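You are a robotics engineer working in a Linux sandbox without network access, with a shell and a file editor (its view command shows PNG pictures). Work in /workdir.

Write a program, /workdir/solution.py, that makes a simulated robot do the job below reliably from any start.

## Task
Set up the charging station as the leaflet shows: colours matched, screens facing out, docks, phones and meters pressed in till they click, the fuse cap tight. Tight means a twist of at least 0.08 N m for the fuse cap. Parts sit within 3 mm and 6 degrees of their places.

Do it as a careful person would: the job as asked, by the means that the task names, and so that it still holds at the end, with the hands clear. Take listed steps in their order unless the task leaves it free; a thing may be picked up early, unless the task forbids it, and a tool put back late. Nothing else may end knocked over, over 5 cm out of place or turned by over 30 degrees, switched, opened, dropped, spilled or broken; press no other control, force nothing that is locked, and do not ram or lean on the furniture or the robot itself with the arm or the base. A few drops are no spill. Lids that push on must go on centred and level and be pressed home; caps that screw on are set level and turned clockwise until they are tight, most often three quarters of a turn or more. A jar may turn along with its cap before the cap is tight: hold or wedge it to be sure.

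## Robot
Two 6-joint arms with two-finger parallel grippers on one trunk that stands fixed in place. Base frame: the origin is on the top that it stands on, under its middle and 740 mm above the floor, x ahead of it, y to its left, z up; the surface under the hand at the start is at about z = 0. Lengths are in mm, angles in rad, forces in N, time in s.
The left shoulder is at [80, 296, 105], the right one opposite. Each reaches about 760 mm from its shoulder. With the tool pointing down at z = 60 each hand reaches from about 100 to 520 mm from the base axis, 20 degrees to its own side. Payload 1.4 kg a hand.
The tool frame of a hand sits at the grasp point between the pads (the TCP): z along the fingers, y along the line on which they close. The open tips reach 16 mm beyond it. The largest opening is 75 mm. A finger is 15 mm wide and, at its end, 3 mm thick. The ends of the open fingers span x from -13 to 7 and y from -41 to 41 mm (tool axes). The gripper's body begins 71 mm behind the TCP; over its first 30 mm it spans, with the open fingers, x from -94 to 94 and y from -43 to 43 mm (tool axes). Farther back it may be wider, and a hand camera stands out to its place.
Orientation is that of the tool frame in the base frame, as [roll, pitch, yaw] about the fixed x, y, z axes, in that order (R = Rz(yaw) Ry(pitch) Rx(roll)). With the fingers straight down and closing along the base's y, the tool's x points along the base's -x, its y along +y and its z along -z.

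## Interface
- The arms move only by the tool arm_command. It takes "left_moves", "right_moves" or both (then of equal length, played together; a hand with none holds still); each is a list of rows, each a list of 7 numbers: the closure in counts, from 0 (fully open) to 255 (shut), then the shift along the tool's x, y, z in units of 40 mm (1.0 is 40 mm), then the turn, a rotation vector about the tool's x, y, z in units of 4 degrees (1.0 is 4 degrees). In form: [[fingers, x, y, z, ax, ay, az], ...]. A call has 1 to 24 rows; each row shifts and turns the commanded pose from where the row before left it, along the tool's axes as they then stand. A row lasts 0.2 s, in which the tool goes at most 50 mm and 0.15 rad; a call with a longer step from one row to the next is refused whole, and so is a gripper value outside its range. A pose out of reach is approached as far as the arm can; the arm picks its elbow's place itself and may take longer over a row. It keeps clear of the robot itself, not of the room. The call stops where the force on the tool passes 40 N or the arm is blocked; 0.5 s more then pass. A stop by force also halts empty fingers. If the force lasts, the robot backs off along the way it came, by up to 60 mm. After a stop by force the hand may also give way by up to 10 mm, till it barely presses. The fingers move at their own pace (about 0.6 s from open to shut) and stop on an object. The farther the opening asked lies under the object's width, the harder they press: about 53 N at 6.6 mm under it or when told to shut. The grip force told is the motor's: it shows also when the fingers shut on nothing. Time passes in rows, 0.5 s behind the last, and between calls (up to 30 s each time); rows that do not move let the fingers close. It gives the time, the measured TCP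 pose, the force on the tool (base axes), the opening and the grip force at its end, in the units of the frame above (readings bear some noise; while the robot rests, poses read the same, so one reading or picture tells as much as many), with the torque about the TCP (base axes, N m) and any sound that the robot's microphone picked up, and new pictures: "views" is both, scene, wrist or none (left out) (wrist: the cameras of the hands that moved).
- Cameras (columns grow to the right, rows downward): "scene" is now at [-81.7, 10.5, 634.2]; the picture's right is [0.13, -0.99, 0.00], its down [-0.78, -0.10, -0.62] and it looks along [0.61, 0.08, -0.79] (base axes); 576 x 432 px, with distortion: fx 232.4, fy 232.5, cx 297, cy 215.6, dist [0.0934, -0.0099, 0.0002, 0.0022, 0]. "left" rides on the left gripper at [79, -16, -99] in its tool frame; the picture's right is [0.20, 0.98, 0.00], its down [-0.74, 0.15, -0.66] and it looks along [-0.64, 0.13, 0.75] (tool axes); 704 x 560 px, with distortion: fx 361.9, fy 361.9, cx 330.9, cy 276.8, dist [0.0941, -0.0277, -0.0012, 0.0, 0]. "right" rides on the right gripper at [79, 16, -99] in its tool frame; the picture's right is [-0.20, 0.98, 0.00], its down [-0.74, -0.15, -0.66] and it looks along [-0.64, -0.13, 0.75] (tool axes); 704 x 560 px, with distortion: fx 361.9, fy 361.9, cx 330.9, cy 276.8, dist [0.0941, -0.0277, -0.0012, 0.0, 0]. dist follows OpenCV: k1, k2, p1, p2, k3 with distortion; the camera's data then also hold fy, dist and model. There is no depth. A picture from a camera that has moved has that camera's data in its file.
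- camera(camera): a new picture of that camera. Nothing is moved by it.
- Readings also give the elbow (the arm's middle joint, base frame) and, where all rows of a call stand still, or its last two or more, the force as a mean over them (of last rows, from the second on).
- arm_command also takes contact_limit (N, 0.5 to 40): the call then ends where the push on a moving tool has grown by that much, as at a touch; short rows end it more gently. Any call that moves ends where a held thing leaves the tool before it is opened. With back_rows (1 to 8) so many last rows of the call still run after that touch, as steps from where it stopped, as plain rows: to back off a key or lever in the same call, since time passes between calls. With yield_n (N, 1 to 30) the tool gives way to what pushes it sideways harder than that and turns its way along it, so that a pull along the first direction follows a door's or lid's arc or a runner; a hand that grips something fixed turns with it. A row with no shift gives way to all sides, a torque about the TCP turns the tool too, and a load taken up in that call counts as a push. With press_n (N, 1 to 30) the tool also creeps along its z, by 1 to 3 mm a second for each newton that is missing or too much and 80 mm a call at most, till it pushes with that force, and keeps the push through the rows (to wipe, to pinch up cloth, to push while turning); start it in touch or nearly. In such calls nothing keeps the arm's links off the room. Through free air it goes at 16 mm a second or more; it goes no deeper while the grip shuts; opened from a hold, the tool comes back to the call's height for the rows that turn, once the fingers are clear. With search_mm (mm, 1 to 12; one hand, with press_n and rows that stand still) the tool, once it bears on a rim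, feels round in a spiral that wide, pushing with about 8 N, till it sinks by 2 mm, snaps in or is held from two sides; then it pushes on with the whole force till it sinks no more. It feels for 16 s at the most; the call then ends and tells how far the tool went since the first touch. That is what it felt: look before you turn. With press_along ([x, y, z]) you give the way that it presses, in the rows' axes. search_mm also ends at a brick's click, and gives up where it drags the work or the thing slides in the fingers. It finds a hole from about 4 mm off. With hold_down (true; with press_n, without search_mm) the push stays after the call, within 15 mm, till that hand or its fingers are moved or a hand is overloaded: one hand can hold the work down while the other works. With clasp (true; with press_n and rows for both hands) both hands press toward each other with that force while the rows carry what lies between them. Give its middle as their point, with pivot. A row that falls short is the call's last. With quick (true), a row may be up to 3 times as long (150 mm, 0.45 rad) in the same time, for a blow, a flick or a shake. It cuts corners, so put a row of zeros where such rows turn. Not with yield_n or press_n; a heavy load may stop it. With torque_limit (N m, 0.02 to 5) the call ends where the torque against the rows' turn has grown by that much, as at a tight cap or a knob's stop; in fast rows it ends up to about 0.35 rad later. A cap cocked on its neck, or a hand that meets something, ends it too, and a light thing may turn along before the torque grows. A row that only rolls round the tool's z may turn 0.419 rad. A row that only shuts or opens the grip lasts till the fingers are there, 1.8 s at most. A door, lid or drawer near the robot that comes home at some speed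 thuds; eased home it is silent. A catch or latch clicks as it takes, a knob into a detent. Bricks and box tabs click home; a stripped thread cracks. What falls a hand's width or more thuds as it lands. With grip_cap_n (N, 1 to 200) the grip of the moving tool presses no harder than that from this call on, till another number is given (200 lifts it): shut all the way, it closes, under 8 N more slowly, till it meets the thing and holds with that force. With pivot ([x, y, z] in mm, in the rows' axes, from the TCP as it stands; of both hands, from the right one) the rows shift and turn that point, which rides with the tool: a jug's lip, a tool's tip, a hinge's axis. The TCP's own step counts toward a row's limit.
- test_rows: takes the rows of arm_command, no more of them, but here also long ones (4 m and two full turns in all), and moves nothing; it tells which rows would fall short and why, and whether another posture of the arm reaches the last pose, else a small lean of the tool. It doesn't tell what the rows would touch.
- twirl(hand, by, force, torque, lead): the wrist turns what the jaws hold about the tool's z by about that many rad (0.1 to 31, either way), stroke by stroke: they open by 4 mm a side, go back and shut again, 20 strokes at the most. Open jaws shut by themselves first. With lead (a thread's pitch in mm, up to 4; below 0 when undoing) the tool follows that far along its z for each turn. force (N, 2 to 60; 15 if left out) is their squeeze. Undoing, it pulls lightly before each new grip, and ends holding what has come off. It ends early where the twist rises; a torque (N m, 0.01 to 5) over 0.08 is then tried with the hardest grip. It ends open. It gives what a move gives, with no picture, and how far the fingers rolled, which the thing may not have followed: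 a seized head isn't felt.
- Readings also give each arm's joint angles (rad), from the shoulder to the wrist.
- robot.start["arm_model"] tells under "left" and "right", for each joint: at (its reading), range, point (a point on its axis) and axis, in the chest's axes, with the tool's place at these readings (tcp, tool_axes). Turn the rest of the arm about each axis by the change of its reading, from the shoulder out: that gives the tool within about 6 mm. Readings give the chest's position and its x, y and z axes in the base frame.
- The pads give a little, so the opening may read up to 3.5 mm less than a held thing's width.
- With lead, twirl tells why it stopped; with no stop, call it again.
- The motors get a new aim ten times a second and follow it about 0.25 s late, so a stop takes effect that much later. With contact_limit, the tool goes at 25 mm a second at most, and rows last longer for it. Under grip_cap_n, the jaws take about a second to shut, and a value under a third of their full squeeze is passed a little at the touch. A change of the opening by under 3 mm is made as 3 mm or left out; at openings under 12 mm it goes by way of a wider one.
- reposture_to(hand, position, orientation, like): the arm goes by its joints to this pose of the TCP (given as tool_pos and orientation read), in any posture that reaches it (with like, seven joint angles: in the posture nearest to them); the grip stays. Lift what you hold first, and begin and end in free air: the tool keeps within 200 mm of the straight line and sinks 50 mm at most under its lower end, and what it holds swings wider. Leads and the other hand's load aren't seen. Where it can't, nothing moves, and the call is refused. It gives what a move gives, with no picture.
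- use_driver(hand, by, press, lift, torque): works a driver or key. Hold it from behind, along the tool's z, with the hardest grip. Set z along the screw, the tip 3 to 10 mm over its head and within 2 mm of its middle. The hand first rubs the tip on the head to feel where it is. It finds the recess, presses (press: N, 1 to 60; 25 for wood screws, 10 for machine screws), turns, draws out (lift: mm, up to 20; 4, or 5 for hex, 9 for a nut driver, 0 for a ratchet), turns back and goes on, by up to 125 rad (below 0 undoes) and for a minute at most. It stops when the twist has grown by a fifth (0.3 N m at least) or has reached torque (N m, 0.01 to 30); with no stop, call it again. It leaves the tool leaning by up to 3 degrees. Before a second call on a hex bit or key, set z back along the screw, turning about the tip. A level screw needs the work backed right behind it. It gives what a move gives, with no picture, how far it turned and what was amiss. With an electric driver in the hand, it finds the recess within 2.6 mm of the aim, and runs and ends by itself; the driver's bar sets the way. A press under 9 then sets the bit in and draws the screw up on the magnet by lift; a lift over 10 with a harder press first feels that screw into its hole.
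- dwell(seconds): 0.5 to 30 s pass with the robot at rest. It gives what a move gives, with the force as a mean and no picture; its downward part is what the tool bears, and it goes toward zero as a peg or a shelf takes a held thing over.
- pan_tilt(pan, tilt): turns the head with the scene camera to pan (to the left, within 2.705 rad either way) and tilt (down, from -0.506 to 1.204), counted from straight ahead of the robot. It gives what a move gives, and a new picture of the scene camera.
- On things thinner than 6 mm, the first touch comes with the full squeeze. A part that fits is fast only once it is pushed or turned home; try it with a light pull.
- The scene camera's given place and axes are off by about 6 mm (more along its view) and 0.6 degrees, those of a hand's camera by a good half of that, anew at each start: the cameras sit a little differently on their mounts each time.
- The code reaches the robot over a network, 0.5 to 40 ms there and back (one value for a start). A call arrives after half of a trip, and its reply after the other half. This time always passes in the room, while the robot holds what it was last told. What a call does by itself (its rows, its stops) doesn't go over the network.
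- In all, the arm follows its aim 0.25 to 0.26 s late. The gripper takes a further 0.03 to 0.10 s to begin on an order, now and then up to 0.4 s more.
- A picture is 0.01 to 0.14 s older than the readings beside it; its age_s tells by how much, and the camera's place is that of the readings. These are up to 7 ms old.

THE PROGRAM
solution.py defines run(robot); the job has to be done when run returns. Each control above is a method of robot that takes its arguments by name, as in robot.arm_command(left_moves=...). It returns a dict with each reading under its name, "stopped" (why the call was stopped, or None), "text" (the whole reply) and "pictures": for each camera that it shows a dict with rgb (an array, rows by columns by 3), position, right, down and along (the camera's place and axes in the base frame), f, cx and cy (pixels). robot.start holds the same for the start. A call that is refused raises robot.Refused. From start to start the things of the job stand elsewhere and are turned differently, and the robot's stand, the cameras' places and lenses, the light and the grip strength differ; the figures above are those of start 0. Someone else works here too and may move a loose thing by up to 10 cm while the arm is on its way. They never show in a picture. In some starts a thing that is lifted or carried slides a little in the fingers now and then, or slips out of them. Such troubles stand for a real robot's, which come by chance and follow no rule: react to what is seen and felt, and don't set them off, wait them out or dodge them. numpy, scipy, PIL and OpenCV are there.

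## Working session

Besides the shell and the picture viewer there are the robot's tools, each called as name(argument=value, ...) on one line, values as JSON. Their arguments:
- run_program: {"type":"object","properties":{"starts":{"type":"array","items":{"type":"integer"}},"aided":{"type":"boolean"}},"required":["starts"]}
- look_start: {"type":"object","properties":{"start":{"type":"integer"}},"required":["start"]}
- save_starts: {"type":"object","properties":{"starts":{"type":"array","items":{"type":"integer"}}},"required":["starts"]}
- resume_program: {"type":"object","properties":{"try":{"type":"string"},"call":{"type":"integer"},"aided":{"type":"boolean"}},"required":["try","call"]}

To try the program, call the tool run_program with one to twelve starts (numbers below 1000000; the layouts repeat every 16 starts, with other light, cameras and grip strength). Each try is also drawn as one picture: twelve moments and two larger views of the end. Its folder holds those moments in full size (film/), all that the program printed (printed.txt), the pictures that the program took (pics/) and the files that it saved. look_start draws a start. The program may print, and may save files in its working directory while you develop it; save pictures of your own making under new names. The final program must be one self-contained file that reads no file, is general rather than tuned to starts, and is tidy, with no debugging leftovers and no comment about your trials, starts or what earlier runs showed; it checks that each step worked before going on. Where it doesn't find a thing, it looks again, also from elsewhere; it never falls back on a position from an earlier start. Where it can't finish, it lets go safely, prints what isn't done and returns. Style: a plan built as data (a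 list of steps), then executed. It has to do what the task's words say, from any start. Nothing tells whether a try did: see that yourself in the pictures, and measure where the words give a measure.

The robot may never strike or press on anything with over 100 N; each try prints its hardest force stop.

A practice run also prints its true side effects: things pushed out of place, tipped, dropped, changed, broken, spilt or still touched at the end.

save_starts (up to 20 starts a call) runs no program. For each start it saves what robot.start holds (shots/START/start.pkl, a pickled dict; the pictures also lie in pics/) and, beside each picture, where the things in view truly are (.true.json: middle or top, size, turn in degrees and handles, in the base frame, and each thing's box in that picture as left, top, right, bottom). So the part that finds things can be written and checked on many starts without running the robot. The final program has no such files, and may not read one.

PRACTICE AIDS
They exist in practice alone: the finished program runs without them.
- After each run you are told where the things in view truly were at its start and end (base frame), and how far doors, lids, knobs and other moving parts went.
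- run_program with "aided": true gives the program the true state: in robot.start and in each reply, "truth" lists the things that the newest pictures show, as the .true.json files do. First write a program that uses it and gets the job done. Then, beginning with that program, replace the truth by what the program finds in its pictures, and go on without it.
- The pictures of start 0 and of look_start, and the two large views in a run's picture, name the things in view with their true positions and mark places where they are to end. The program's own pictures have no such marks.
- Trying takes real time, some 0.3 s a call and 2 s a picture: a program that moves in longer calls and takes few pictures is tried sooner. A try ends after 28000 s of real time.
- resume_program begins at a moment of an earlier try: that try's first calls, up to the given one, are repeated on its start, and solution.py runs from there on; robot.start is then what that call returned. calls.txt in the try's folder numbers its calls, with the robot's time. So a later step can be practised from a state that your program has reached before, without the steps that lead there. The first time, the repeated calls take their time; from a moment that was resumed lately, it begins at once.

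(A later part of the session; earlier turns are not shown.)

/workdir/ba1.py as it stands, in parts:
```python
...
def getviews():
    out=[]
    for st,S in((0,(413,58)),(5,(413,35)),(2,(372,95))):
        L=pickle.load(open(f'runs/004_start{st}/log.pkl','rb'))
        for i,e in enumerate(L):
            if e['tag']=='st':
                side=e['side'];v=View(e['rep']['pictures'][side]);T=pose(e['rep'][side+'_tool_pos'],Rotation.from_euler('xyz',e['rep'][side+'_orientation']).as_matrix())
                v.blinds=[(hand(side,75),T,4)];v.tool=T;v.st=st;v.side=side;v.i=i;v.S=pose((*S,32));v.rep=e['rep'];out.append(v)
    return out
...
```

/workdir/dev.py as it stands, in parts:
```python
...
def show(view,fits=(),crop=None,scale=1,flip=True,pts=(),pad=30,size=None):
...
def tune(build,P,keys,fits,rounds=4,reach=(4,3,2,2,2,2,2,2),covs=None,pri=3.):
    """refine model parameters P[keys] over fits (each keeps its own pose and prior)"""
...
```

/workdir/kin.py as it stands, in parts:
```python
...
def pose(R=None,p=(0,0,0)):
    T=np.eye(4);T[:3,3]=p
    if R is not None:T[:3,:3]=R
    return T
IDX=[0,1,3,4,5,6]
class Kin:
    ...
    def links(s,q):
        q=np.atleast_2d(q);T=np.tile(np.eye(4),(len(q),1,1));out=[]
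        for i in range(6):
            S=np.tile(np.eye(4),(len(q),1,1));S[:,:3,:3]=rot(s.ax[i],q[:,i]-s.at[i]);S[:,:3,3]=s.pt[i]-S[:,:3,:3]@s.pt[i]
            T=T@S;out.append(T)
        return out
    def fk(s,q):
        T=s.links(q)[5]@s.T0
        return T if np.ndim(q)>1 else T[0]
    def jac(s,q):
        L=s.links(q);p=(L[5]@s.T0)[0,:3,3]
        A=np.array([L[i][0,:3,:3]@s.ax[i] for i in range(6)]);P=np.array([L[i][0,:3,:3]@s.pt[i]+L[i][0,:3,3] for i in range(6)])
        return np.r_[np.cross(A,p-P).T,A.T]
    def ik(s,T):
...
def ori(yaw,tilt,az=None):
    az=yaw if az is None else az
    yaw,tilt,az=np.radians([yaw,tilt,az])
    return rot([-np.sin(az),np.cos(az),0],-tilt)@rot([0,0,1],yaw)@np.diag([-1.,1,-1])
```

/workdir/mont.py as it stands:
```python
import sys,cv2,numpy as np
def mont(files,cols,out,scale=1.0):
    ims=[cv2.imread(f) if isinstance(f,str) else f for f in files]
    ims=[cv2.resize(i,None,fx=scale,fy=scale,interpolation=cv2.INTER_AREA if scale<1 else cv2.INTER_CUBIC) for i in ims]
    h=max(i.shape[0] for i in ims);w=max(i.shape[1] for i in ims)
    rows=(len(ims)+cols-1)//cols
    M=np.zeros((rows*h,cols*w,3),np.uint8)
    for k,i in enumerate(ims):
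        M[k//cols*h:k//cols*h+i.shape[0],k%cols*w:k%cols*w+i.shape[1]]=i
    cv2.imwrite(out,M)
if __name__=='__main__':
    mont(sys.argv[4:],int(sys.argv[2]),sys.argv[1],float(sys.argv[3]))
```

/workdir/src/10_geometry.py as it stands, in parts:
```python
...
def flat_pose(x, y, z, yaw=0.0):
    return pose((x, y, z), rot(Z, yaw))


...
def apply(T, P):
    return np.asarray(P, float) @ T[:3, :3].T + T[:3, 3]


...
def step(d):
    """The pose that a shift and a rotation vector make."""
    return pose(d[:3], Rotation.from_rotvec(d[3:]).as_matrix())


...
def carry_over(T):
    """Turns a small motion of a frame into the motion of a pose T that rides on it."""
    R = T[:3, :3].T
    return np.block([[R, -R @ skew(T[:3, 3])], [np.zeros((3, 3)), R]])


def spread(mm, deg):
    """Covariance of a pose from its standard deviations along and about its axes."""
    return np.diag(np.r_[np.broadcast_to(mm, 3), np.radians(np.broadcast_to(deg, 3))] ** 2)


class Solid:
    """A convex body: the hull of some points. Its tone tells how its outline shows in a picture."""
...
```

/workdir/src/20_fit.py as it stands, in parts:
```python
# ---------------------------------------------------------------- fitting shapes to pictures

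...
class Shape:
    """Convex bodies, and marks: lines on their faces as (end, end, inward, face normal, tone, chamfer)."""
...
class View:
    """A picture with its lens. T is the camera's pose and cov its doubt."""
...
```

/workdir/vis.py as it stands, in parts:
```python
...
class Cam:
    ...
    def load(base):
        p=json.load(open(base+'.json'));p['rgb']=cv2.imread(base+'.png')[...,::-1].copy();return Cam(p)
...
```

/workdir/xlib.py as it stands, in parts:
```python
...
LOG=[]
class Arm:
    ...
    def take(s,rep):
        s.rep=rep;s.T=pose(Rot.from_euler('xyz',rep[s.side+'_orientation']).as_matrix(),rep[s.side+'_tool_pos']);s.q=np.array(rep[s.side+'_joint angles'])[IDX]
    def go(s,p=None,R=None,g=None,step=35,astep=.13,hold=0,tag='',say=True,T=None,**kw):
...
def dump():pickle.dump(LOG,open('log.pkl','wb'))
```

View /workdir/v/a.png

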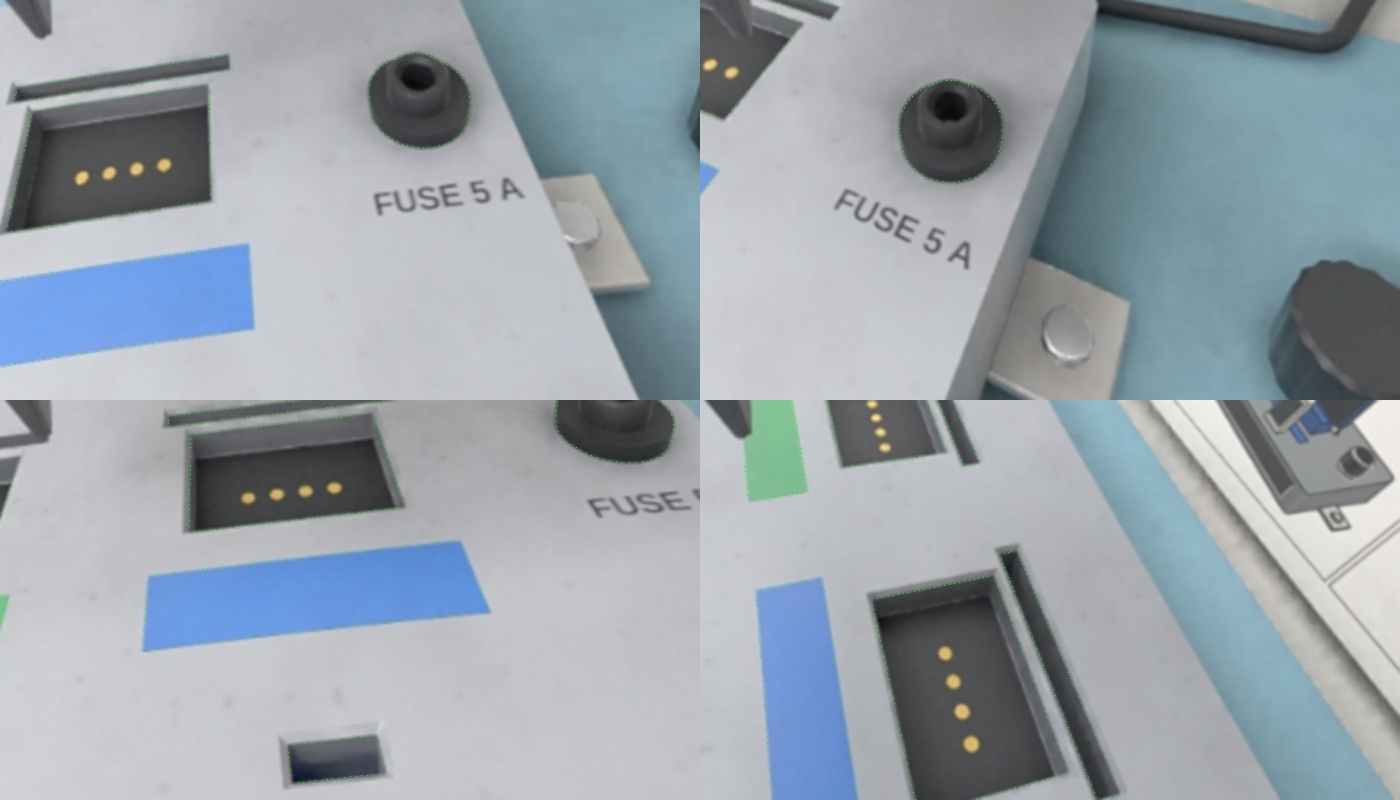

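```bash
cd /workdir
cat > cal1.py <<'E'
from dev import *
from kin import Kin,IDX
from scipy.optimize import least_squares
D=pickle.load(open('ba2.pkl','rb'))
def build(st):
    L=pickle.load(open(f'runs/004_start{st}/log.pkl','rb'));out=[]
    for side in('right','left'):
        K=Kin(L[0]['rep'],side);d=[x for x in D if x[0]==st and x[1]==side]
        M=d[0][6]@np.eye(4);M0=inv(d[0][6])@d[0][5];M=M0@step(np.mean([gap(M0,inv(x[6])@x[5]) for x in d],0))
        for x in d:
            q=K.ik(x[5]@inv(M))[0];lag=K.ik(L[x[2]]['T'])[0]-q
            Ls=K.links(q);P=np.array([Ls[i][0,:3,:3]@K.pt[i]+Ls[i][0,:3,3] for i in range(6)]);A=np.array([Ls[i][0,:3,:3]@K.ax[i] for i in range(6)]);T=K.fk(q)
            com=[(1,(P[1]+P[2])/2,1.3),(2,(P[2]+P[3])/2,1.),(3,P[4],.45),(4,apply(T,K.w),.4),(5,apply(T,[-44,0,-90]),.7)]
            tau=np.array([sum(np.cross(c-P[j],[0,0,-9.81e-3*m])@A[j] for k,c,m in com if k>=j) for j in range(6)])
            out.append(dict(side=side,K=K,M=M,q=q,lag=lag,tau=tau,Z=inv(x[5])@x[3],cov=x[4],S=x[3]))
    return out
def solve(O,use,verbose=False):
    names=[('off',6,.05),('mp',3,3.),('mr',3,.006),('comp',6,.02),('back',6,.005),('gain',6,.01),('bp',3,3.),('br',3,.01),('len',3,.005),('gsign',6,.01)]
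    names=[n for n in names if n[0] in use];sig=np.concatenate([[s]*n for _,n,s in names]);N=len(sig)
    def un(x):
        d={};i=0
        for n,k,_ in names:d[n]=x[i:i+k];i+=k
        return d
    S0=np.mean([o['S'][:3,3] for o in O],0)
    def res(x,raw=False):
        S=flat_pose(*(S0+x[:3]),x[3]*.01);R=[]
        for o in O:
            p=un(sig*x[4+N*(o['side']=='left'):][:N]);z=np.zeros(6)
            q=o['q']+p.get('off',z)+p.get('comp',z)*o['tau']-p.get('back',z)*np.tanh(o['lag']/.004)+p.get('gain',z)*(o['q']-o['K'].at)+p.get('gsign',z)*np.tanh(o['tau']/.1)
            C=o['K'].fk(q)@o['M']@step(np.r_[p.get('mp',z[:3]),p.get('mr',z[:3])])
            if 'bp' in p:b=pose(o['K'].pt[0]);C=b@step(np.r_[p['bp'],p['br']])@inv(b)@C
            R.append(gap(C,S@inv(o['Z'])))
        R=np.array(R)
        if raw:return R
        return np.r_[(R/[.5,.5,.5,.002,.002,.002]).ravel(),x[4:]]
    s=least_squares(res,np.zeros(4+2*N),max_nfev=6);R=res(s.x,True)
    print(use,'rms mm',R[:,:3].std(0),'mrad',1000*R[:,3:].std(0),'S',S0+s.x[:3],'%.2f'%np.degrees(s.x[3]*.01))
    if verbose:
        for k in(0,1):print('  ',{n:(v*(1 if n in('mp','bp') else 1000)).round(1).tolist() for n,v in un(sig*s.x[4+N*k:][:N]).items()})
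if __name__=='__main__':
  for st in(0,5):
    O=build(st)
    solve(O,['off','mp','mr'])
    solve(O,['off','mp','mr','comp'],True)
    solve(O,['off','mp','mr','comp','back'],True)
    solve(O,['off','mp','mr','comp','back','gain','gsign'],True)
E
time python3 cal1.py
```

```text
['off', 'mp', 'mr'] rms mm [1.09 0.9  0.71] mrad [6.36 2.92 2.54] S [422.38  27.48  38.78] -1.94
['off', 'mp', 'mr', 'comp'] rms mm [0.92 0.91 0.64] mrad [4.12 3.02 2.54] S [423.1   27.33  34.21] -1.94
   {'off': [-44.8, -13.7, -17.9, -21.6, -31.4, -138.7], 'mp': [0.3, -4.7, -0.2], 'mr': [3.5, 9.5, 5.2], 'comp': [0.0, 0.2, 4.2, 28.2, 9.2, -0.0]}
   {'off': [42.8, -2.1, -59.9, -72.0, 8.7, 3.1], 'mp': [-0.1, -4.3, 7.8], 'mr': [-1.1, 2.4, 2.0], 'comp': [-0.0, -0.2, 8.3, 2.8, 6.1, 0.0]}
['off', 'mp', 'mr', 'comp', 'back'] rms mm [0.56 0.96 0.45] mrad [3.98 1.79 2.  ] S [424.09  27.57  35.56] -1.94
   {'off': [-44.4, -4.3, -12.8, -20.6, -30.2, -139.4], 'mp': [0.0, -3.0, -2.3], 'mr': [6.2, 9.6, 5.4], 'comp': [-0.0, -0.1, 2.1, 23.7, 8.1, 0.0], 'back': [3.3, 0.5, 0.4, 1.1, 2.9, 2.1]}
   {'off': [41.7, 2.3, -51.9, -70.8, 9.4, 1.7], 'mp': [-0.2, -2.3, 6.5], 'mr': [-0.2, 1.4, 1.2], 'comp': [-0.0, -0.2, 6.4, -2.0, 3.8, 0.0], 'back': [3.2, 0.7, 0.8, 1.4, 1.4, 1.7]}
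['off', 'mp', 'mr', 'comp', 'back', 'gain', 'gsign'] rms mm [0.56 0.94 0.46] mrad [3.82 1.77 1.92] S [424.    26.62  36.57] -2.01
   {'off': [-47.8, 2.2, -12.2, -15.6, -30.4, -138.8], 'mp': [-0.3, -3.4, -2.1], 'mr': [6.0, 9.1, 5.2], 'comp': [-0.0, -1.0, 1.7, 19.0, -0.0, 0.0], 'back': [3.6, 0.5, 0.1, 1.0, 2.8, 1.7], 'gain': [4.0, 4.0, -5.8, -9.5, -2.0, -2.0], 'gsign': [-0.0, 0.1, -0.5, -0.6, 0.8, 0.0]}
   {'off': [44.1, 3.7, -53.9, -63.5, 10.2, 2.6], 'mp': [-0.1, -2.8, 6.6], 'mr': [-0.3, 1.0, 0.8], 'comp': [0.0, -0.1, 5.7, -6.3, 1.0, 0.0], 'back': [3.1, 0.6, 0.8, 1.6, 1.3, 1.4], 'gain': [-0.9, -3.1, -0.3, -8.9, -0.2, -1.6], 'gsign': [-0.0, 0.1, -2.2, -2.5, 0.5, 0.0]}
['off', 'mp', 'mr'] rms mm [0.77 0.64 0.58] mrad [3.05 2.32 3.02] S [408.81  40.93  43.26] -0.71
['off', 'mp', 'mr', 'comp'] rms mm [0.7  0.53 0.57] mrad [2.5  2.29 2.55] S [409.45  41.05  40.57] -0.70
   {'off': [-7.5, -15.3, -49.3, 19.2, 12.4, 70.1], 'mp': [1.3, 1.0, 9.0], 'mr': [-2.3, 0.1, 0.9], 'comp': [0.0, 0.1, 9.5, 4.0, -2.1, 0.0]}
   {'off': [16.2, -8.7, -57.3, 7.0, 29.8, 35.4], 'mp': [-2.3, -3.1, 3.6], 'mr': [-2.9, 2.1, 2.7], 'comp': [0.0, -0.1, 8.6, 2.9, 21.4, 0.1]}
['off', 'mp', 'mr', 'comp', 'back'] rms mm [0.35 0.39 0.31] mrad [1.71 1.25 2.01] S [410.1   41.25  42.3 ] -0.71
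   {'off': [-6.6, -8.3, -24.5, 19.7, 13.6, 69.3], 'mp': [1.1, 2.7, 7.1], 'mr': [-0.1, -0.1, 0.8], 'comp': [-0.0, -0.1, 4.3, 1.3, 4.6, 0.0], 'back': [3.5, 1.2, -0.0, 0.9, 2.6, 2.2]}
   {'off': [15.7, -5.4, -50.7, 8.2, 30.2, 33.9], 'mp': [-2.3, -1.6, 1.8], 'mr': [-0.3, 1.9, 2.5], 'comp': [-0.0, 0.0, 6.5, -0.3, 7.5, 0.0], 'back': [2.9, 0.9, -0.0, 1.0, 2.4, 2.4]}
['off', 'mp', 'mr', 'comp', 'back', 'gain', 'gsign'] rms mm [0.29 0.33 0.28] mrad [1.76 1.27 1.69] S [409.16  41.26  41.28] -0.71
   {'off': [-9.9, -15.2, -15.4, 13.5, 13.9, 69.8], 'mp': [1.5, 2.6, 6.9], 'mr': [0.1, 0.3, 0.9], 'comp': [-0.0, 0.4, 4.2, 2.0, 1.7, 0.0], 'back': [3.8, 1.3, 0.3, 1.1, 2.6, 2.1], 'gain': [6.3, 0.3, 4.0, 0.8, 1.2, -1.1], 'gsign': [-0.0, -0.6, -0.6, 0.5, 0.3, 0.0]}
   {'off': [12.7, -13.9, -37.8, 3.0, 30.4, 35.2], 'mp': [-2.4, -1.8, 1.7], 'mr': [-0.3, 1.9, 2.6], 'comp': [-0.0, 0.7, 5.9, 0.2, 3.9, 0.0], 'back': [3.4, 1.1, 0.3, 1.1, 2.2, 1.9], 'gain': [7.1, -2.7, 2.2, 0.2, -1.9, -2.1], 'gsign': [-0.0, -0.6, -1.5, 0.1, -0.4, 0.1]}
real	0m12.170s
user	0m13.586s
sys	0m0.156s
```

```bash
cd /workdir
cat > solution.py <<'E'
import sys;sys.path.insert(0,'/workdir')
from xlib import *
OFF={'right':np.array([-44.4,-4.3,-8,-5,-30.2,-139.4])/1000,'left':np.array([41.7,2.3,-20,-70.8,9.4,1.7])/1000}
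def tg(a,p,R,**k):
    q,m=a.K.ik(pose(R,p));return a.go(T=a.K.fk(q-OFF[a.side]),say=k.pop('say',False),**k)
def run(robot):
    r=Arm(robot,'right');l=Arm(robot,'left')
    LOG.append(dict(tag='start',side='both',rep=robot.start))
    for a in(l,r): a.go(a.C[:3,3]+[-10,0,75],ori(0,25),say=False)
    V=dict(views='wrist',hold=1)
    # phones
    tg(l,[340,395,170],ori(-26,25),tag='ph',**V);tg(l,[345,393,135],ori(-26,20),tag='ph',**V)
    tg(l,[300,400,110],ori(-10,30),tag='ph',**V);tg(l,[300,300,150],ori(20,20),tag='ph',**V);tg(l,[330,270,90],ori(50,20),tag='ph',**V)
    for p,y,t in [((280,263,70),0,10),((285,263,45),-30,20),((280,263,50),-80,10),((280,268,45),60,15),((300,149,45),0,25),((305,149,60),-50,10),((200,181,50),-30,10),((200,181,50),-110,10)]:
        tg(l,p,ori(y,t),tag='dock',**V)
    tg(l,[220,250,150],ori(0,20));tg(l,[250,380,260],ori(0,45))
    # rests
    tg(r,[340,-293,140],ori(0,20),tag='rest',**V);tg(r,[335,-291,100],ori(-3,20),tag='rest',**V);tg(r,[320,-290,130],ori(-30,20),tag='rest',**V);tg(r,[370,-240,130],ori(-30,15),tag='rest',**V)
    tg(r,[445,-205,110],ori(0,15),tag='cap',**V);tg(r,[448,-212,55],ori(0,20),tag='cap',**V)
    tg(r,[420,-190,120],ori(0,15))
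    tg(r,[260,-130,120],ori(0,10),tag='tray',**V);tg(r,[251,-152,65],ori(-4,15),tag='tray',**V);tg(r,[245,-160,65],ori(50,15),tag='tray',**V)
    tg(r,[250,-104,105],ori(-4,25),tag='tray',**V);tg(r,[235,-80,100],ori(40,20),tag='tray',**V);tg(r,[250,-30,110],ori(70,15),tag='tray',**V);tg(r,[200,-60,90],ori(0,30),tag='tray',**V)
    tg(r,[300,-80,150],ori(0,30))
    tg(r,[405,-50,90],ori(0,30),g=255,tag='pre',**V)
    tg(r,[410,-50,58],ori(0,30),tag='pre',**V)
    T0=r.C.copy()
    for k in range(14):
        rep=r.go(r.C[:3,3]+[0,0,-4],hold=2,tag='down',**({'views':'wrist'} if k%4==3 else {}))
        if rep['stopped'] or rep['right_contact_force'][2]>24:break
    q0=r.K.ik(r.C)[0]
    if not rep['stopped']:
        for j in range(6):
            for s in(1,-1):r.go(T=r.K.fk(q0+s*np.eye(6)[j]*[.03,.03,.03,.06,.06,.08][j]),hold=2,tag='wig',say=False)
    r.go(T=T0,tag='up',**V)
    r.go(hold=10,press_n=15,press_along=[float(x) for x in T0[:3,:3].T@[0,0,-1]],tag='press',views='wrist')
    r.go(hold=2,tag='after')
    r.go(r.C[:3,3]+[0,0,40],tag='up')
    rep=robot.reposture_to(hand='right',position=[400,-60,130],orientation=[float(x) for x in Rot.from_matrix(ori(0,30)).as_euler('xyz')]);r.take(rep);print(rep['clock'],r.T[:3,3])
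    dump()
E
```

```text
(no output)
```

run_program(starts=[0], aided=true)

```text
start 0: the program ran to its end; ended at 96 s after 65 calls; force stops 0; side effects: none; picture: runs/005_start0/film.png
truly, at the start (base frame, mm): back rest middle [362.0, -293.0, 51.0], turned -93.0 degrees; back rest middle [406.0, -296.0, 51.0], turned -93.0 degrees; back rest middle [450.0, -298.0, 51.0], turned -93.0 degrees; back rest middle [493.0, -300.0, 51.0], turned -93.0 degrees; red dock middle [384.0, -199.0, 15.0], turned -26.0 degrees; red phone middle [417.0, 358.0, 70.0], turned -116.0 degrees; plug-in meter middle [265.0, 40.0, 41.0], turned -94.0 degrees; yellow dock middle [280.0, 263.0, 15.0], turned 63.0 degrees; yellow phone middle [511.0, 312.0, 70.0], turned -116.0 degrees; plug-in meter middle [261.0, -8.0, 41.0], turned -94.0 degrees; green dock middle [298.0, 149.0, 15.0], turned -87.0 degrees; green phone middle [371.0, 381.0, 70.0], turned -116.0 degrees; plug-in meter middle [258.0, -56.0, 41.0], turned -94.0 degrees; blue dock middle [200.0, 181.0, 14.0], turned 139.0 degrees; blue phone middle [464.0, 335.0, 70.0], turned -116.0 degrees; plug-in meter middle [254.0, -104.0, 41.0], turned -94.0 degrees
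truly, at the end (base frame, mm): back rest middle [362.0, -293.0, 51.0], turned -93.0 degrees; back rest middle [406.0, -296.0, 51.0], turned -93.0 degrees; back rest middle [450.0, -298.0, 51.0], turned -93.0 degrees; back rest middle [493.0, -300.0, 51.0], turned -93.0 degrees; red dock middle [384.0, -199.0, 15.0], turned -26.0 degrees; red phone middle [417.0, 358.0, 70.0], turned -116.0 degrees; plug-in meter middle [265.0, 40.0, 41.0], turned -94.0 degrees; yellow dock middle [280.0, 263.0, 15.0], turned 63.0 degrees; yellow phone middle [511.0, 312.0, 70.0], turned -116.0 degrees; plug-in meter middle [261.0, -8.0, 41.0], turned -94.0 degrees; green dock middle [311.0, 117.0, 15.0], turned -51.0 degrees; green phone middle [371.0, 381.0, 70.0], turned -116.0 degrees; plug-in meter middle [258.0, -56.0, 41.0], turned -94.0 degrees; blue dock middle [200.0, 181.0, 14.0], turned 139.0 degrees; blue phone middle [464.0, 335.0, 70.0], turned -116.0 degrees; plug-in meter middle [261.0, -104.0, 42.0], turned -94.0 degrees
down r t60.1 rt1.4 cmd [399.  -35.1  50.4] err [-0.2  2.1 10. ] [ 0.6 -1.3 -0.3] F [1.0, 0.5, 1.0] gap 0.0 
down r t61.3 rt1.3 cmd [399.  -35.1  46.4] err [-0.1  2.1 10.5] [ 0.7 -1.4 -0.4] F [-0.6, 0.6, 2.0] gap 0.0 
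down r t62.4 rt1.1 cmd [399.  -35.1  42.4] err [ 0.2  2.3 12.5] [ 0.7 -1.3 -0.2] F [-1.4, 0.5, 6.4] gap 0.0 
down r t63.5 rt2.7 cmd [399.  -35.1  38.4] err [ 0.2  2.3 16.3] [ 0.7 -1.3 -0.2] F [-1.7, -0.7, 7.3] gap 0.0 
down r t64.7 rt1.6 cmd [399.  -35.1  34.4] err [ 0.1  2.4 20.1] [ 0.6 -1.3 -0.2] F [-3.1, -0.2, 11.0] gap 0.0 
down r t65.8 rt1.4 cmd [399.  -35.1  30.4] err [ 0.2  2.3 23.6] [ 0.7 -1.5 -0.1] F [-3.3, 0.4, 12.0] gap 0.0 
down r t67.0 rt1.9 cmd [399.  -35.1  26.4] err [ 0.1  2.3 27.4] [ 0.9 -1.7 -0. ] F [-4.3, 0.0, 13.1] gap 0.0 
down r t68.1 rt2.5 cmd [399.  -35.1  22.4] err [-0.   2.3 31.2] [ 1.  -2.   0.1] F [-4.5, -0.7, 14.3] gap 0.0 
down r t69.3 rt1.4 cmd [399.  -35.1  18.4] err [-0.2  2.2 35. ] [ 1.1 -2.   0.1] F [-5.5, -1.0, 16.5] gap 0.0 
down r t70.4 rt1.7 cmd [399.  -35.1  14.4] err [-0.3  2.3 38.8] [ 1.2 -2.1  0.2] F [-6.3, -1.5, 18.0] gap 0.0 
down r t71.5 rt1.8 cmd [399.  -35.1  10.4] err [-0.3  2.3 42.6] [ 1.3 -2.3  0.3] F [-7.6, -2.6, 19.3] gap 0.0 
down r t72.7 rt2.2 cmd [399.  -35.1   6.4] err [-0.3  2.4 46.6] [ 1.4 -2.6  0.4] F [-7.7, -3.5, 21.9] gap 0.0 
down r t73.8 rt1.4 cmd [399.  -35.1   2.4] err [-0.3  2.4 50.4] [ 1.4 -2.6  0.5] F [-8.7, -5.3, 22.2] gap 0.0 
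down r t75.0 rt1.8 cmd [399.  -35.1  -1.6] err [-0.5  2.5 54.2] [ 1.5 -2.9  0.4] F [-9.8, -5.4, 24.1] gap 0.0 
up r t89.9 rt2.0 cmd [399.  -35.1  54.4] err [-1.7  0.8  2.3] [-0.  -1.1  1.1] F [-3.0, -2.3, -1.9] gap 0.0 
press r t92.6 rt4.8 cmd [399.  -35.1  54.4] err [-2.3  0.7 -0.6] [ 0.2 -1.2  1. ] F [-5.9, 0.0, 14.8] gap 0.0 
after r t93.8 rt1.2 cmd [396.7 -34.4  53.8] err [0. 0. 0.] [0. 0. 0.] F [-5.3, -1.1, 15.4] gap 0.0 
up r t94.7 rt1.0 cmd [396.7 -34.4  93.8] err [  2.7   2.  -29.4] [0. 0. 0.] F [-1.3, -1.4, -0.6] gap 0.0 
95.6 [407.5 -54.3 127.1]
```

```bash
cd /workdir; python3 - <<'E'
import pickle,cv2
from kin import *
from mont import mont
np.set_printoptions(precision=2,suppress=True,linewidth=200)
L=pickle.load(open('runs/005_start0/log.pkl','rb'));side='right'
K=Kin(L[0]['rep'],side)
F=[e for e in L if e['tag'] in('down','wig')][2:]
rd=lambda r:pose(Rot.from_euler('xyz',r[side+'_orientation']).as_matrix(),r[side+'_tool_pos'])
qc=np.array([K.ik(e['T'])[0] for e in F]);q=np.array([K.ik(rd(e['rep']))[0] for e in F])
tau=np.array([K.jac(qq).T@np.r_[np.array(e['rep'][side+'_mean force'])/1000,e['rep'][side+'_moment']] for qq,e in zip(q,F)])
d=qc-q
for j in range(6):print(j,np.polyfit(d[:,j],-tau[:,j],1),np.corrcoef(d[:,j],tau[:,j])[0,1].round(2))
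for e,a,b,t in list(zip(F,d,q,tau))[::1]:
    if e['tag']=='wig' or F.index(e)%3==0:print(e['tag'],(1000*a).round(0),(1000*(b-q[0])).round(0),-t,e['rep']['right_mean force'],e['rep']['right_tool_pos'])
f=lambda e:(255*np.clip(e['rep']['pictures'][e['side']]['rgb'][::-1,::-1,::-1][200:]/200.,0,1)**.7).astype(np.uint8)
T=[e for e in L if e['tag']=='tray'];mont([f(e) for e in T[:6]],2,'v/a.png')
for e in L:
    tr=e['rep'].get('truth',[])
    if e['tag'] in('dock','tray'):print(e['tag'],e['rep']['clock'],[(t['centre'],t['tilt']) for t in tr if t['name']=='green dock' or t['name']=='plug-in meter' and t['centre'][1]<-90])
E
```

```text
0 [57.61 -0.45] -0.8
1 [69.05  1.37] -0.98
2 [73.61  0.58] -0.98
3 [12.06  0.51] -0.86
4 [ 7.89 -0.04] -0.72
5 [7.62 0.06] -0.85
down [ -7.  25.   9. -12. -10.  -8.] [0. 0. 0. 0. 0. 0.] [-0.38  1.85  1.17  0.08  0.01 -0.04] [-1.39, 0.17, 4.71] [399.2, -32.8, 54.9]Traceback (most recent call last):
  File "<stdin>", line 14, in <module>
ValueError: The truth value of an array with more than one element is ambiguous. Use a.any() or a.all()
```

View /workdir/v/a.png

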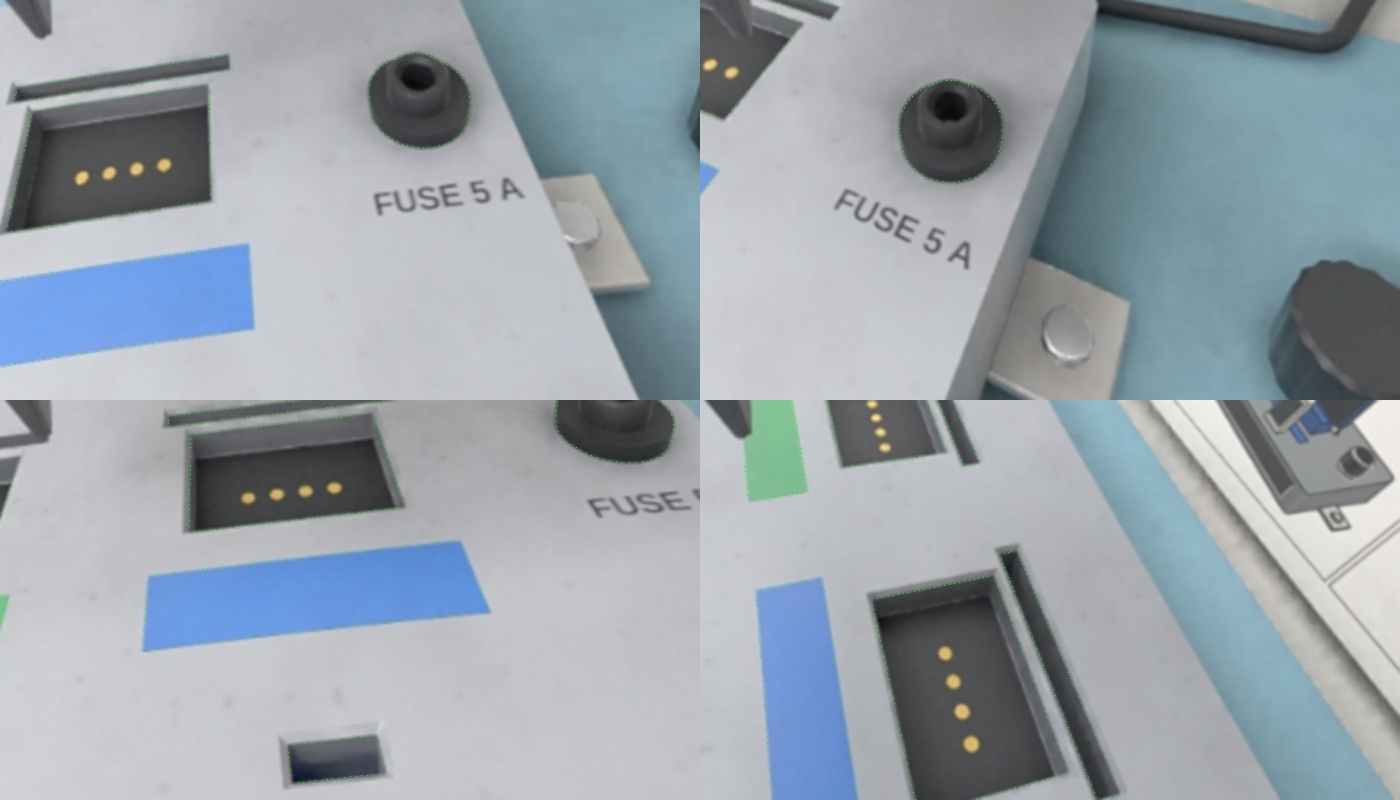

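```bash
cd /workdir; python3 - <<'E'
import pickle,cv2
from kin import *
from mont import mont
np.set_printoptions(precision=2,suppress=True,linewidth=200)
L=pickle.load(open('runs/005_start0/log.pkl','rb'));side='right'
K=Kin(L[0]['rep'],side)
F=[e for e in L if e['tag'] in('down','wig')][2:]
rd=lambda r:pose(Rot.from_euler('xyz',r[side+'_orientation']).as_matrix(),r[side+'_tool_pos'])
qc=np.array([K.ik(e['T'])[0] for e in F]);q=np.array([K.ik(rd(e['rep']))[0] for e in F])
tau=np.array([K.jac(qq).T@np.r_[np.array(e['rep'][side+'_mean force'])/1000,e['rep'][side+'_moment']] for qq,e in zip(q,F)])
d=qc-q
for i,(e,a,b,t) in enumerate(zip(F,d,q,tau)):
    if e['tag']=='wig' or i%4==3:print(e['tag'],(1000*a).astype(int),(1000*(b-q[0])).astype(int),-t,e['rep']['right_tool_pos'])
f=lambda e:(255*np.clip(e['rep']['pictures'][e['side']]['rgb'][::-1,::-1,::-1][200:]/200.,0,1)**.7).astype(np.uint8)
T=[e for e in L if e['tag']=='tray'];mont([f(e) for e in T[:6]],2,'v/a.png')
for e in L:
    tr=e['rep'].get('truth',[])
    if e['tag'] in('dock','tray'):print(e['tag'],e['rep']['clock'],[(t['centre'],t['tilt']) for t in tr if t['name']=='green dock' or t['name']=='plug-in meter' and t['centre'][1]<-90])
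E
```

```text
down [ -7  41  30 -45 -11  -5] [  0  -2   8 -10   1  -2] [-0.83  4.5   2.84  0.19  0.01 -0.06] [399.2, -32.8, 54.0]
down [ -8  74  42 -75 -10  -1] [  1 -14  32 -37   1  -7] [-0.96  6.88  3.76 -0.18 -0.16  0.06] [398.7, -32.8, 53.2]
down [ -10  109   54 -107  -14    2] [  4 -23  53 -63   4 -11] [-1.12  9.31  4.58 -0.61 -0.24  0.12] [398.5, -32.6, 52.6]
wig [   0  109   48 -100  -40   10] [ 22 -24  58 -70  30 -19] [-0.34  8.39  3.87 -0.77 -0.55  0.25] [396.2, -30.0, 52.5]
wig [ -33  112   49 -102   -2    9] [ -3 -26  57 -68  -7 -18] [-2.23  9.34  4.42 -0.77  0.17  0.11] [399.2, -33.8, 52.4]
wig [  -9  131   48 -100   -9   12] [  2 -16  58 -69   0 -20] [-1.24  9.77  4.52 -0.88 -0.23  0.21] [397.9, -33.1, 48.1]
wig [ -9  85  45 -96  -9  10] [  2 -30  62 -74   0 -18] [-0.89  7.81  3.82 -0.53 -0.24  0.12] [398.4, -32.6, 53.1]
wig [-10 121  55 -74 -10  10] [  3 -36  81 -95   1 -19] [-1.35  9.54  4.82 -0.48 -0.19  0.21] [397.9, -33.0, 50.9]
wig [ -10  105   31 -114  -11   12] [  3 -20  45 -56   1 -21] [-1.02  7.79  2.66 -1.54 -0.17  0.25] [398.7, -32.4, 52.8]
wig [-10 107  57 -51 -11  14] [  3 -21  49 -58   1 -22] [-1.14  8.87  4.77 -0.24 -0.22  0.17] [398.2, -32.9, 52.4]
wig [ -10  110   51 -162  -12   11] [  4 -24  55 -68   2 -20] [-1.24  9.43  4.16 -1.07 -0.2   0.18] [398.7, -32.3, 52.5]
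wig [-17 111  48 -99  25  13] [ 11 -26  59 -71  24 -21] [-1.82  8.94  4.34 -0.64  0.    0.15] [398.7, -33.2, 52.7]
wig [-13 112  46 -97 -73  13] [  6 -27  60 -73   3 -22] [-0.65  9.38  4.21 -0.89 -0.53  0.2 ] [397.8, -31.8, 52.3]
wig [ -13  112   47 -103  -27   45] [  6 -26  59 -67  17  26] [-0.8   9.06  3.84 -1.07 -0.44  0.29] [398.6, -32.3, 52.5]
wig [-13 111  47 -91  -8  -4] [  7 -26  59 -79  -1 -83] [-1.76  8.7   4.08 -0.74  0.    0.08] [398.3, -32.6, 52.4]
dock 12.7 [([298.0, 149.0, 15.0], 0), ([254.0, -104.0, 41.0], 0)]
dock 14.4 [([298.0, 149.0, 15.0], 0), ([254.0, -104.0, 41.0], 0)]
dock 16.6 [([298.0, 149.0, 15.0], 0), ([254.0, -104.0, 41.0], 0)]
dock 21.2 [([298.0, 149.0, 15.0], 0), ([254.0, -104.0, 41.0], 0)]
dock 23.8 [([311.0, 117.0, 15.0], 0), ([254.0, -104.0, 41.0], 0)]
dock 25.9 [([311.0, 117.0, 15.0], 0), ([254.0, -104.0, 41.0], 0)]
dock 27.5 [([311.0, 117.0, 15.0], 0), ([254.0, -104.0, 41.0], 0)]
dock 28.4 [([311.0, 117.0, 15.0], 0), ([254.0, -104.0, 41.0], 0)]
tray 42.9 [([311.0, 117.0, 15.0], 0)]
tray 44.0 [([311.0, 117.0, 15.0], 0)]
tray 46.4 [([311.0, 117.0, 15.0], 0)]
tray 48.7 [([311.0, 117.0, 15.0], 0)]
tray 50.7 [([311.0, 117.0, 15.0], 0)]
tray 52.4 [([311.0, 117.0, 15.0], 0), ([261.0, -104.0, 42.0], 15)]
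tray 55.2 [([311.0, 117.0, 15.0], 0)]
```

View /workdir/v/a.png

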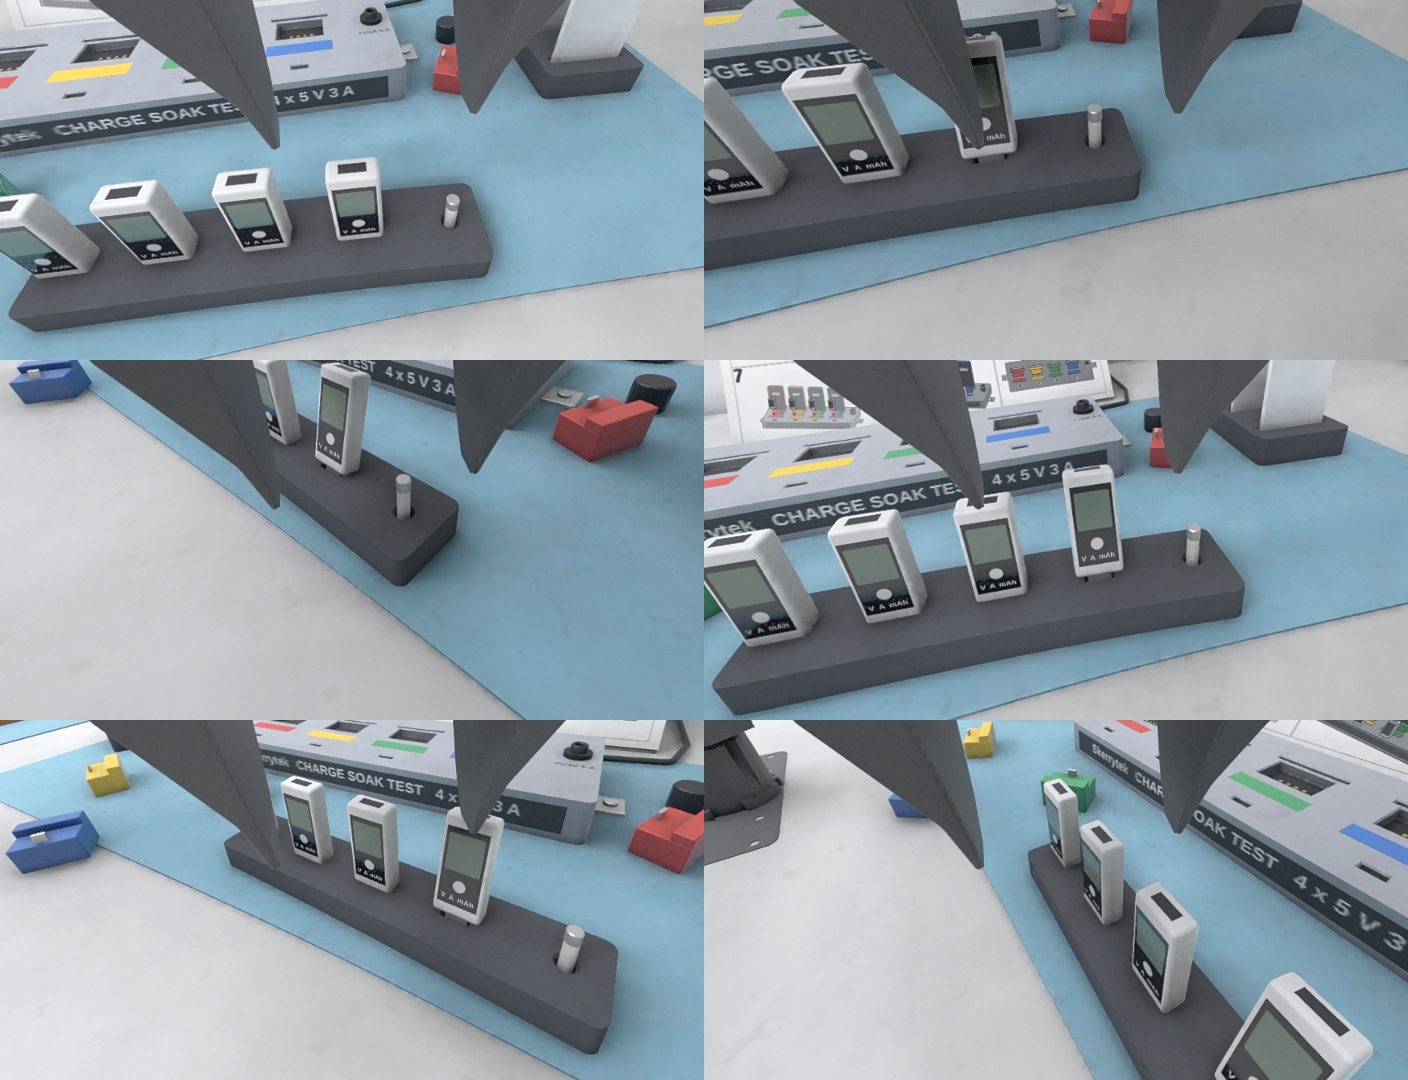

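```bash
cd /workdir
cat > fing.py <<'E'
from dev import *
P=dict(zt=14.,xn0=2.,xf0=-3.,w0=2.,z1=0.,xn1=2.5,xf1=-13.,w1=5.5,xn2=2.5,w2=23.,xf2=-60.,yi=2.)
def fingers(P,g=75):
    s=[]
    for sg in(-1,1):
        A=[(P['xn0'],0,P['zt']),(P['xn0'],P['w0'],P['zt']),(P['xf0'],0,P['zt']),(P['xf0'],P['w0'],P['zt'])]
        B=[(P['xn1'],0,P['z1']),(P['xn1'],P['w1'],P['z1']),(P['xf1'],0,P['z1']),(P['xf1'],P['w1'],P['z1'])]
        C=[(P['xn2'],P['yi'],-48),(P['xn2'],P['w2'],-48),(P['xf2'],P['yi'],-48),(P['xf2'],P['w2'],-48)]
        for Q in(A+B,B+C):s.append(Solid([(x,sg*(y+g/2),z) for x,y,z in Q],'dark'))
    return Shape(s)
blind=Shape([box((-94,8),90,(-105,-44))])
def tv(rep,side):
    v=View(rep['pictures'][side]);T=pose(rep[side+'_tool_pos'],Rotation.from_euler('xyz',rep[side+'_orientation']).as_matrix());v.T=inv(T)@v.T;v.blinds=[(blind,np.eye(4),0)];return v
if __name__=='__main__':
    V=[tv(pickle.load(open(f'shots/{i}/start.pkl','rb')),s) for i in range(16) for s in('left','right')]
    def cov(v):
        A=carry_over(inv(v.T));return A@spread((2,2,4),.35)@A.T
    for r in range(2):
        sh=fingers(P);F=[Fit(v,sh,np.eye(4),cov(v)) for v in V]
        tune(fingers,P,list(P),F,5,(6,5,3,2,2),pri=2)
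    print(np.array([f.support for f in F]))
    D=np.array([gap(f.view.T,inv(f.T)@f.view.T) for f in F]);D[:,3:]*=57.3
    print(D[::2].mean(0),D[1::2].mean(0),D.std(0));print(D[[0,1,10,11,4,5]]);print(np.sqrt(np.diag(F[0].cov)))
    mont([show(f.view,[f],(60,180,640,460),1.2) for f in F[:4]],2,'v/a.png')
E
time python3 fing.py
```

```text
med|res| 0.339 support 0.31 zt=14.11(0.32) xn0=13.14(0.45) xf0=10.41(0.71) w0=2.19(0.19) z1=6.24(0.22) xn1=11.08(0.43) xf1=-3.69(0.42) w1=5.16(0.17) xn2=13.77(0.42) w2=20.37(0.18) xf2=-53.13(0.87) yi=2.06(0.19)
med|res| 0.247 support 0.31 zt=12.79(0.51) xn0=-2.67(0.46) xf0=-6.32(0.48) w0=3.46(0.16) z1=4.18(0.52) xn1=-5.61(0.54) xf1=-15.18(0.46) w1=6.36(0.25) xn2=-1.50(0.86) w2=21.93(0.77) xf2=-62.35(1.28) yi=2.38(0.25)
[0.26 0.45 0.1  0.44 0.25 0.36 0.44 0.26 0.29 0.29 0.42 0.26 0.28 0.27 0.22 0.26 0.39 0.27 0.31 0.28 0.26 0.5  0.29 0.41 0.3  0.28 0.34 0.39 0.25 0.3  0.28 0.25]
[ 1.42 -2.38 -2.99  0.19  0.12 -0.27] [-0.25 -0.88  0.88  0.16 -0.05  0.23] [1.79 1.83 3.99 0.13 0.15 0.43]
[[ 2.73 -2.16 -5.17  0.06  0.24 -0.06]
 [ 1.63 -0.4  -4.33  0.24  0.04 -0.04]
 [-1.94 -3.46  2.41  0.42 -0.11 -0.29]
 [ 0.86 -0.18  6.15  0.05  0.03  0.48]
 [ 1.9   1.16 -1.05  0.    0.18 -0.46]
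 [ 0.19  1.62  0.69 -0.01 -0.03  0.26]]
[0.24 0.12 0.3  0.   0.01 0.  ]
real	0m10.442s
user	0m11.605s
sys	0m0.245s
```

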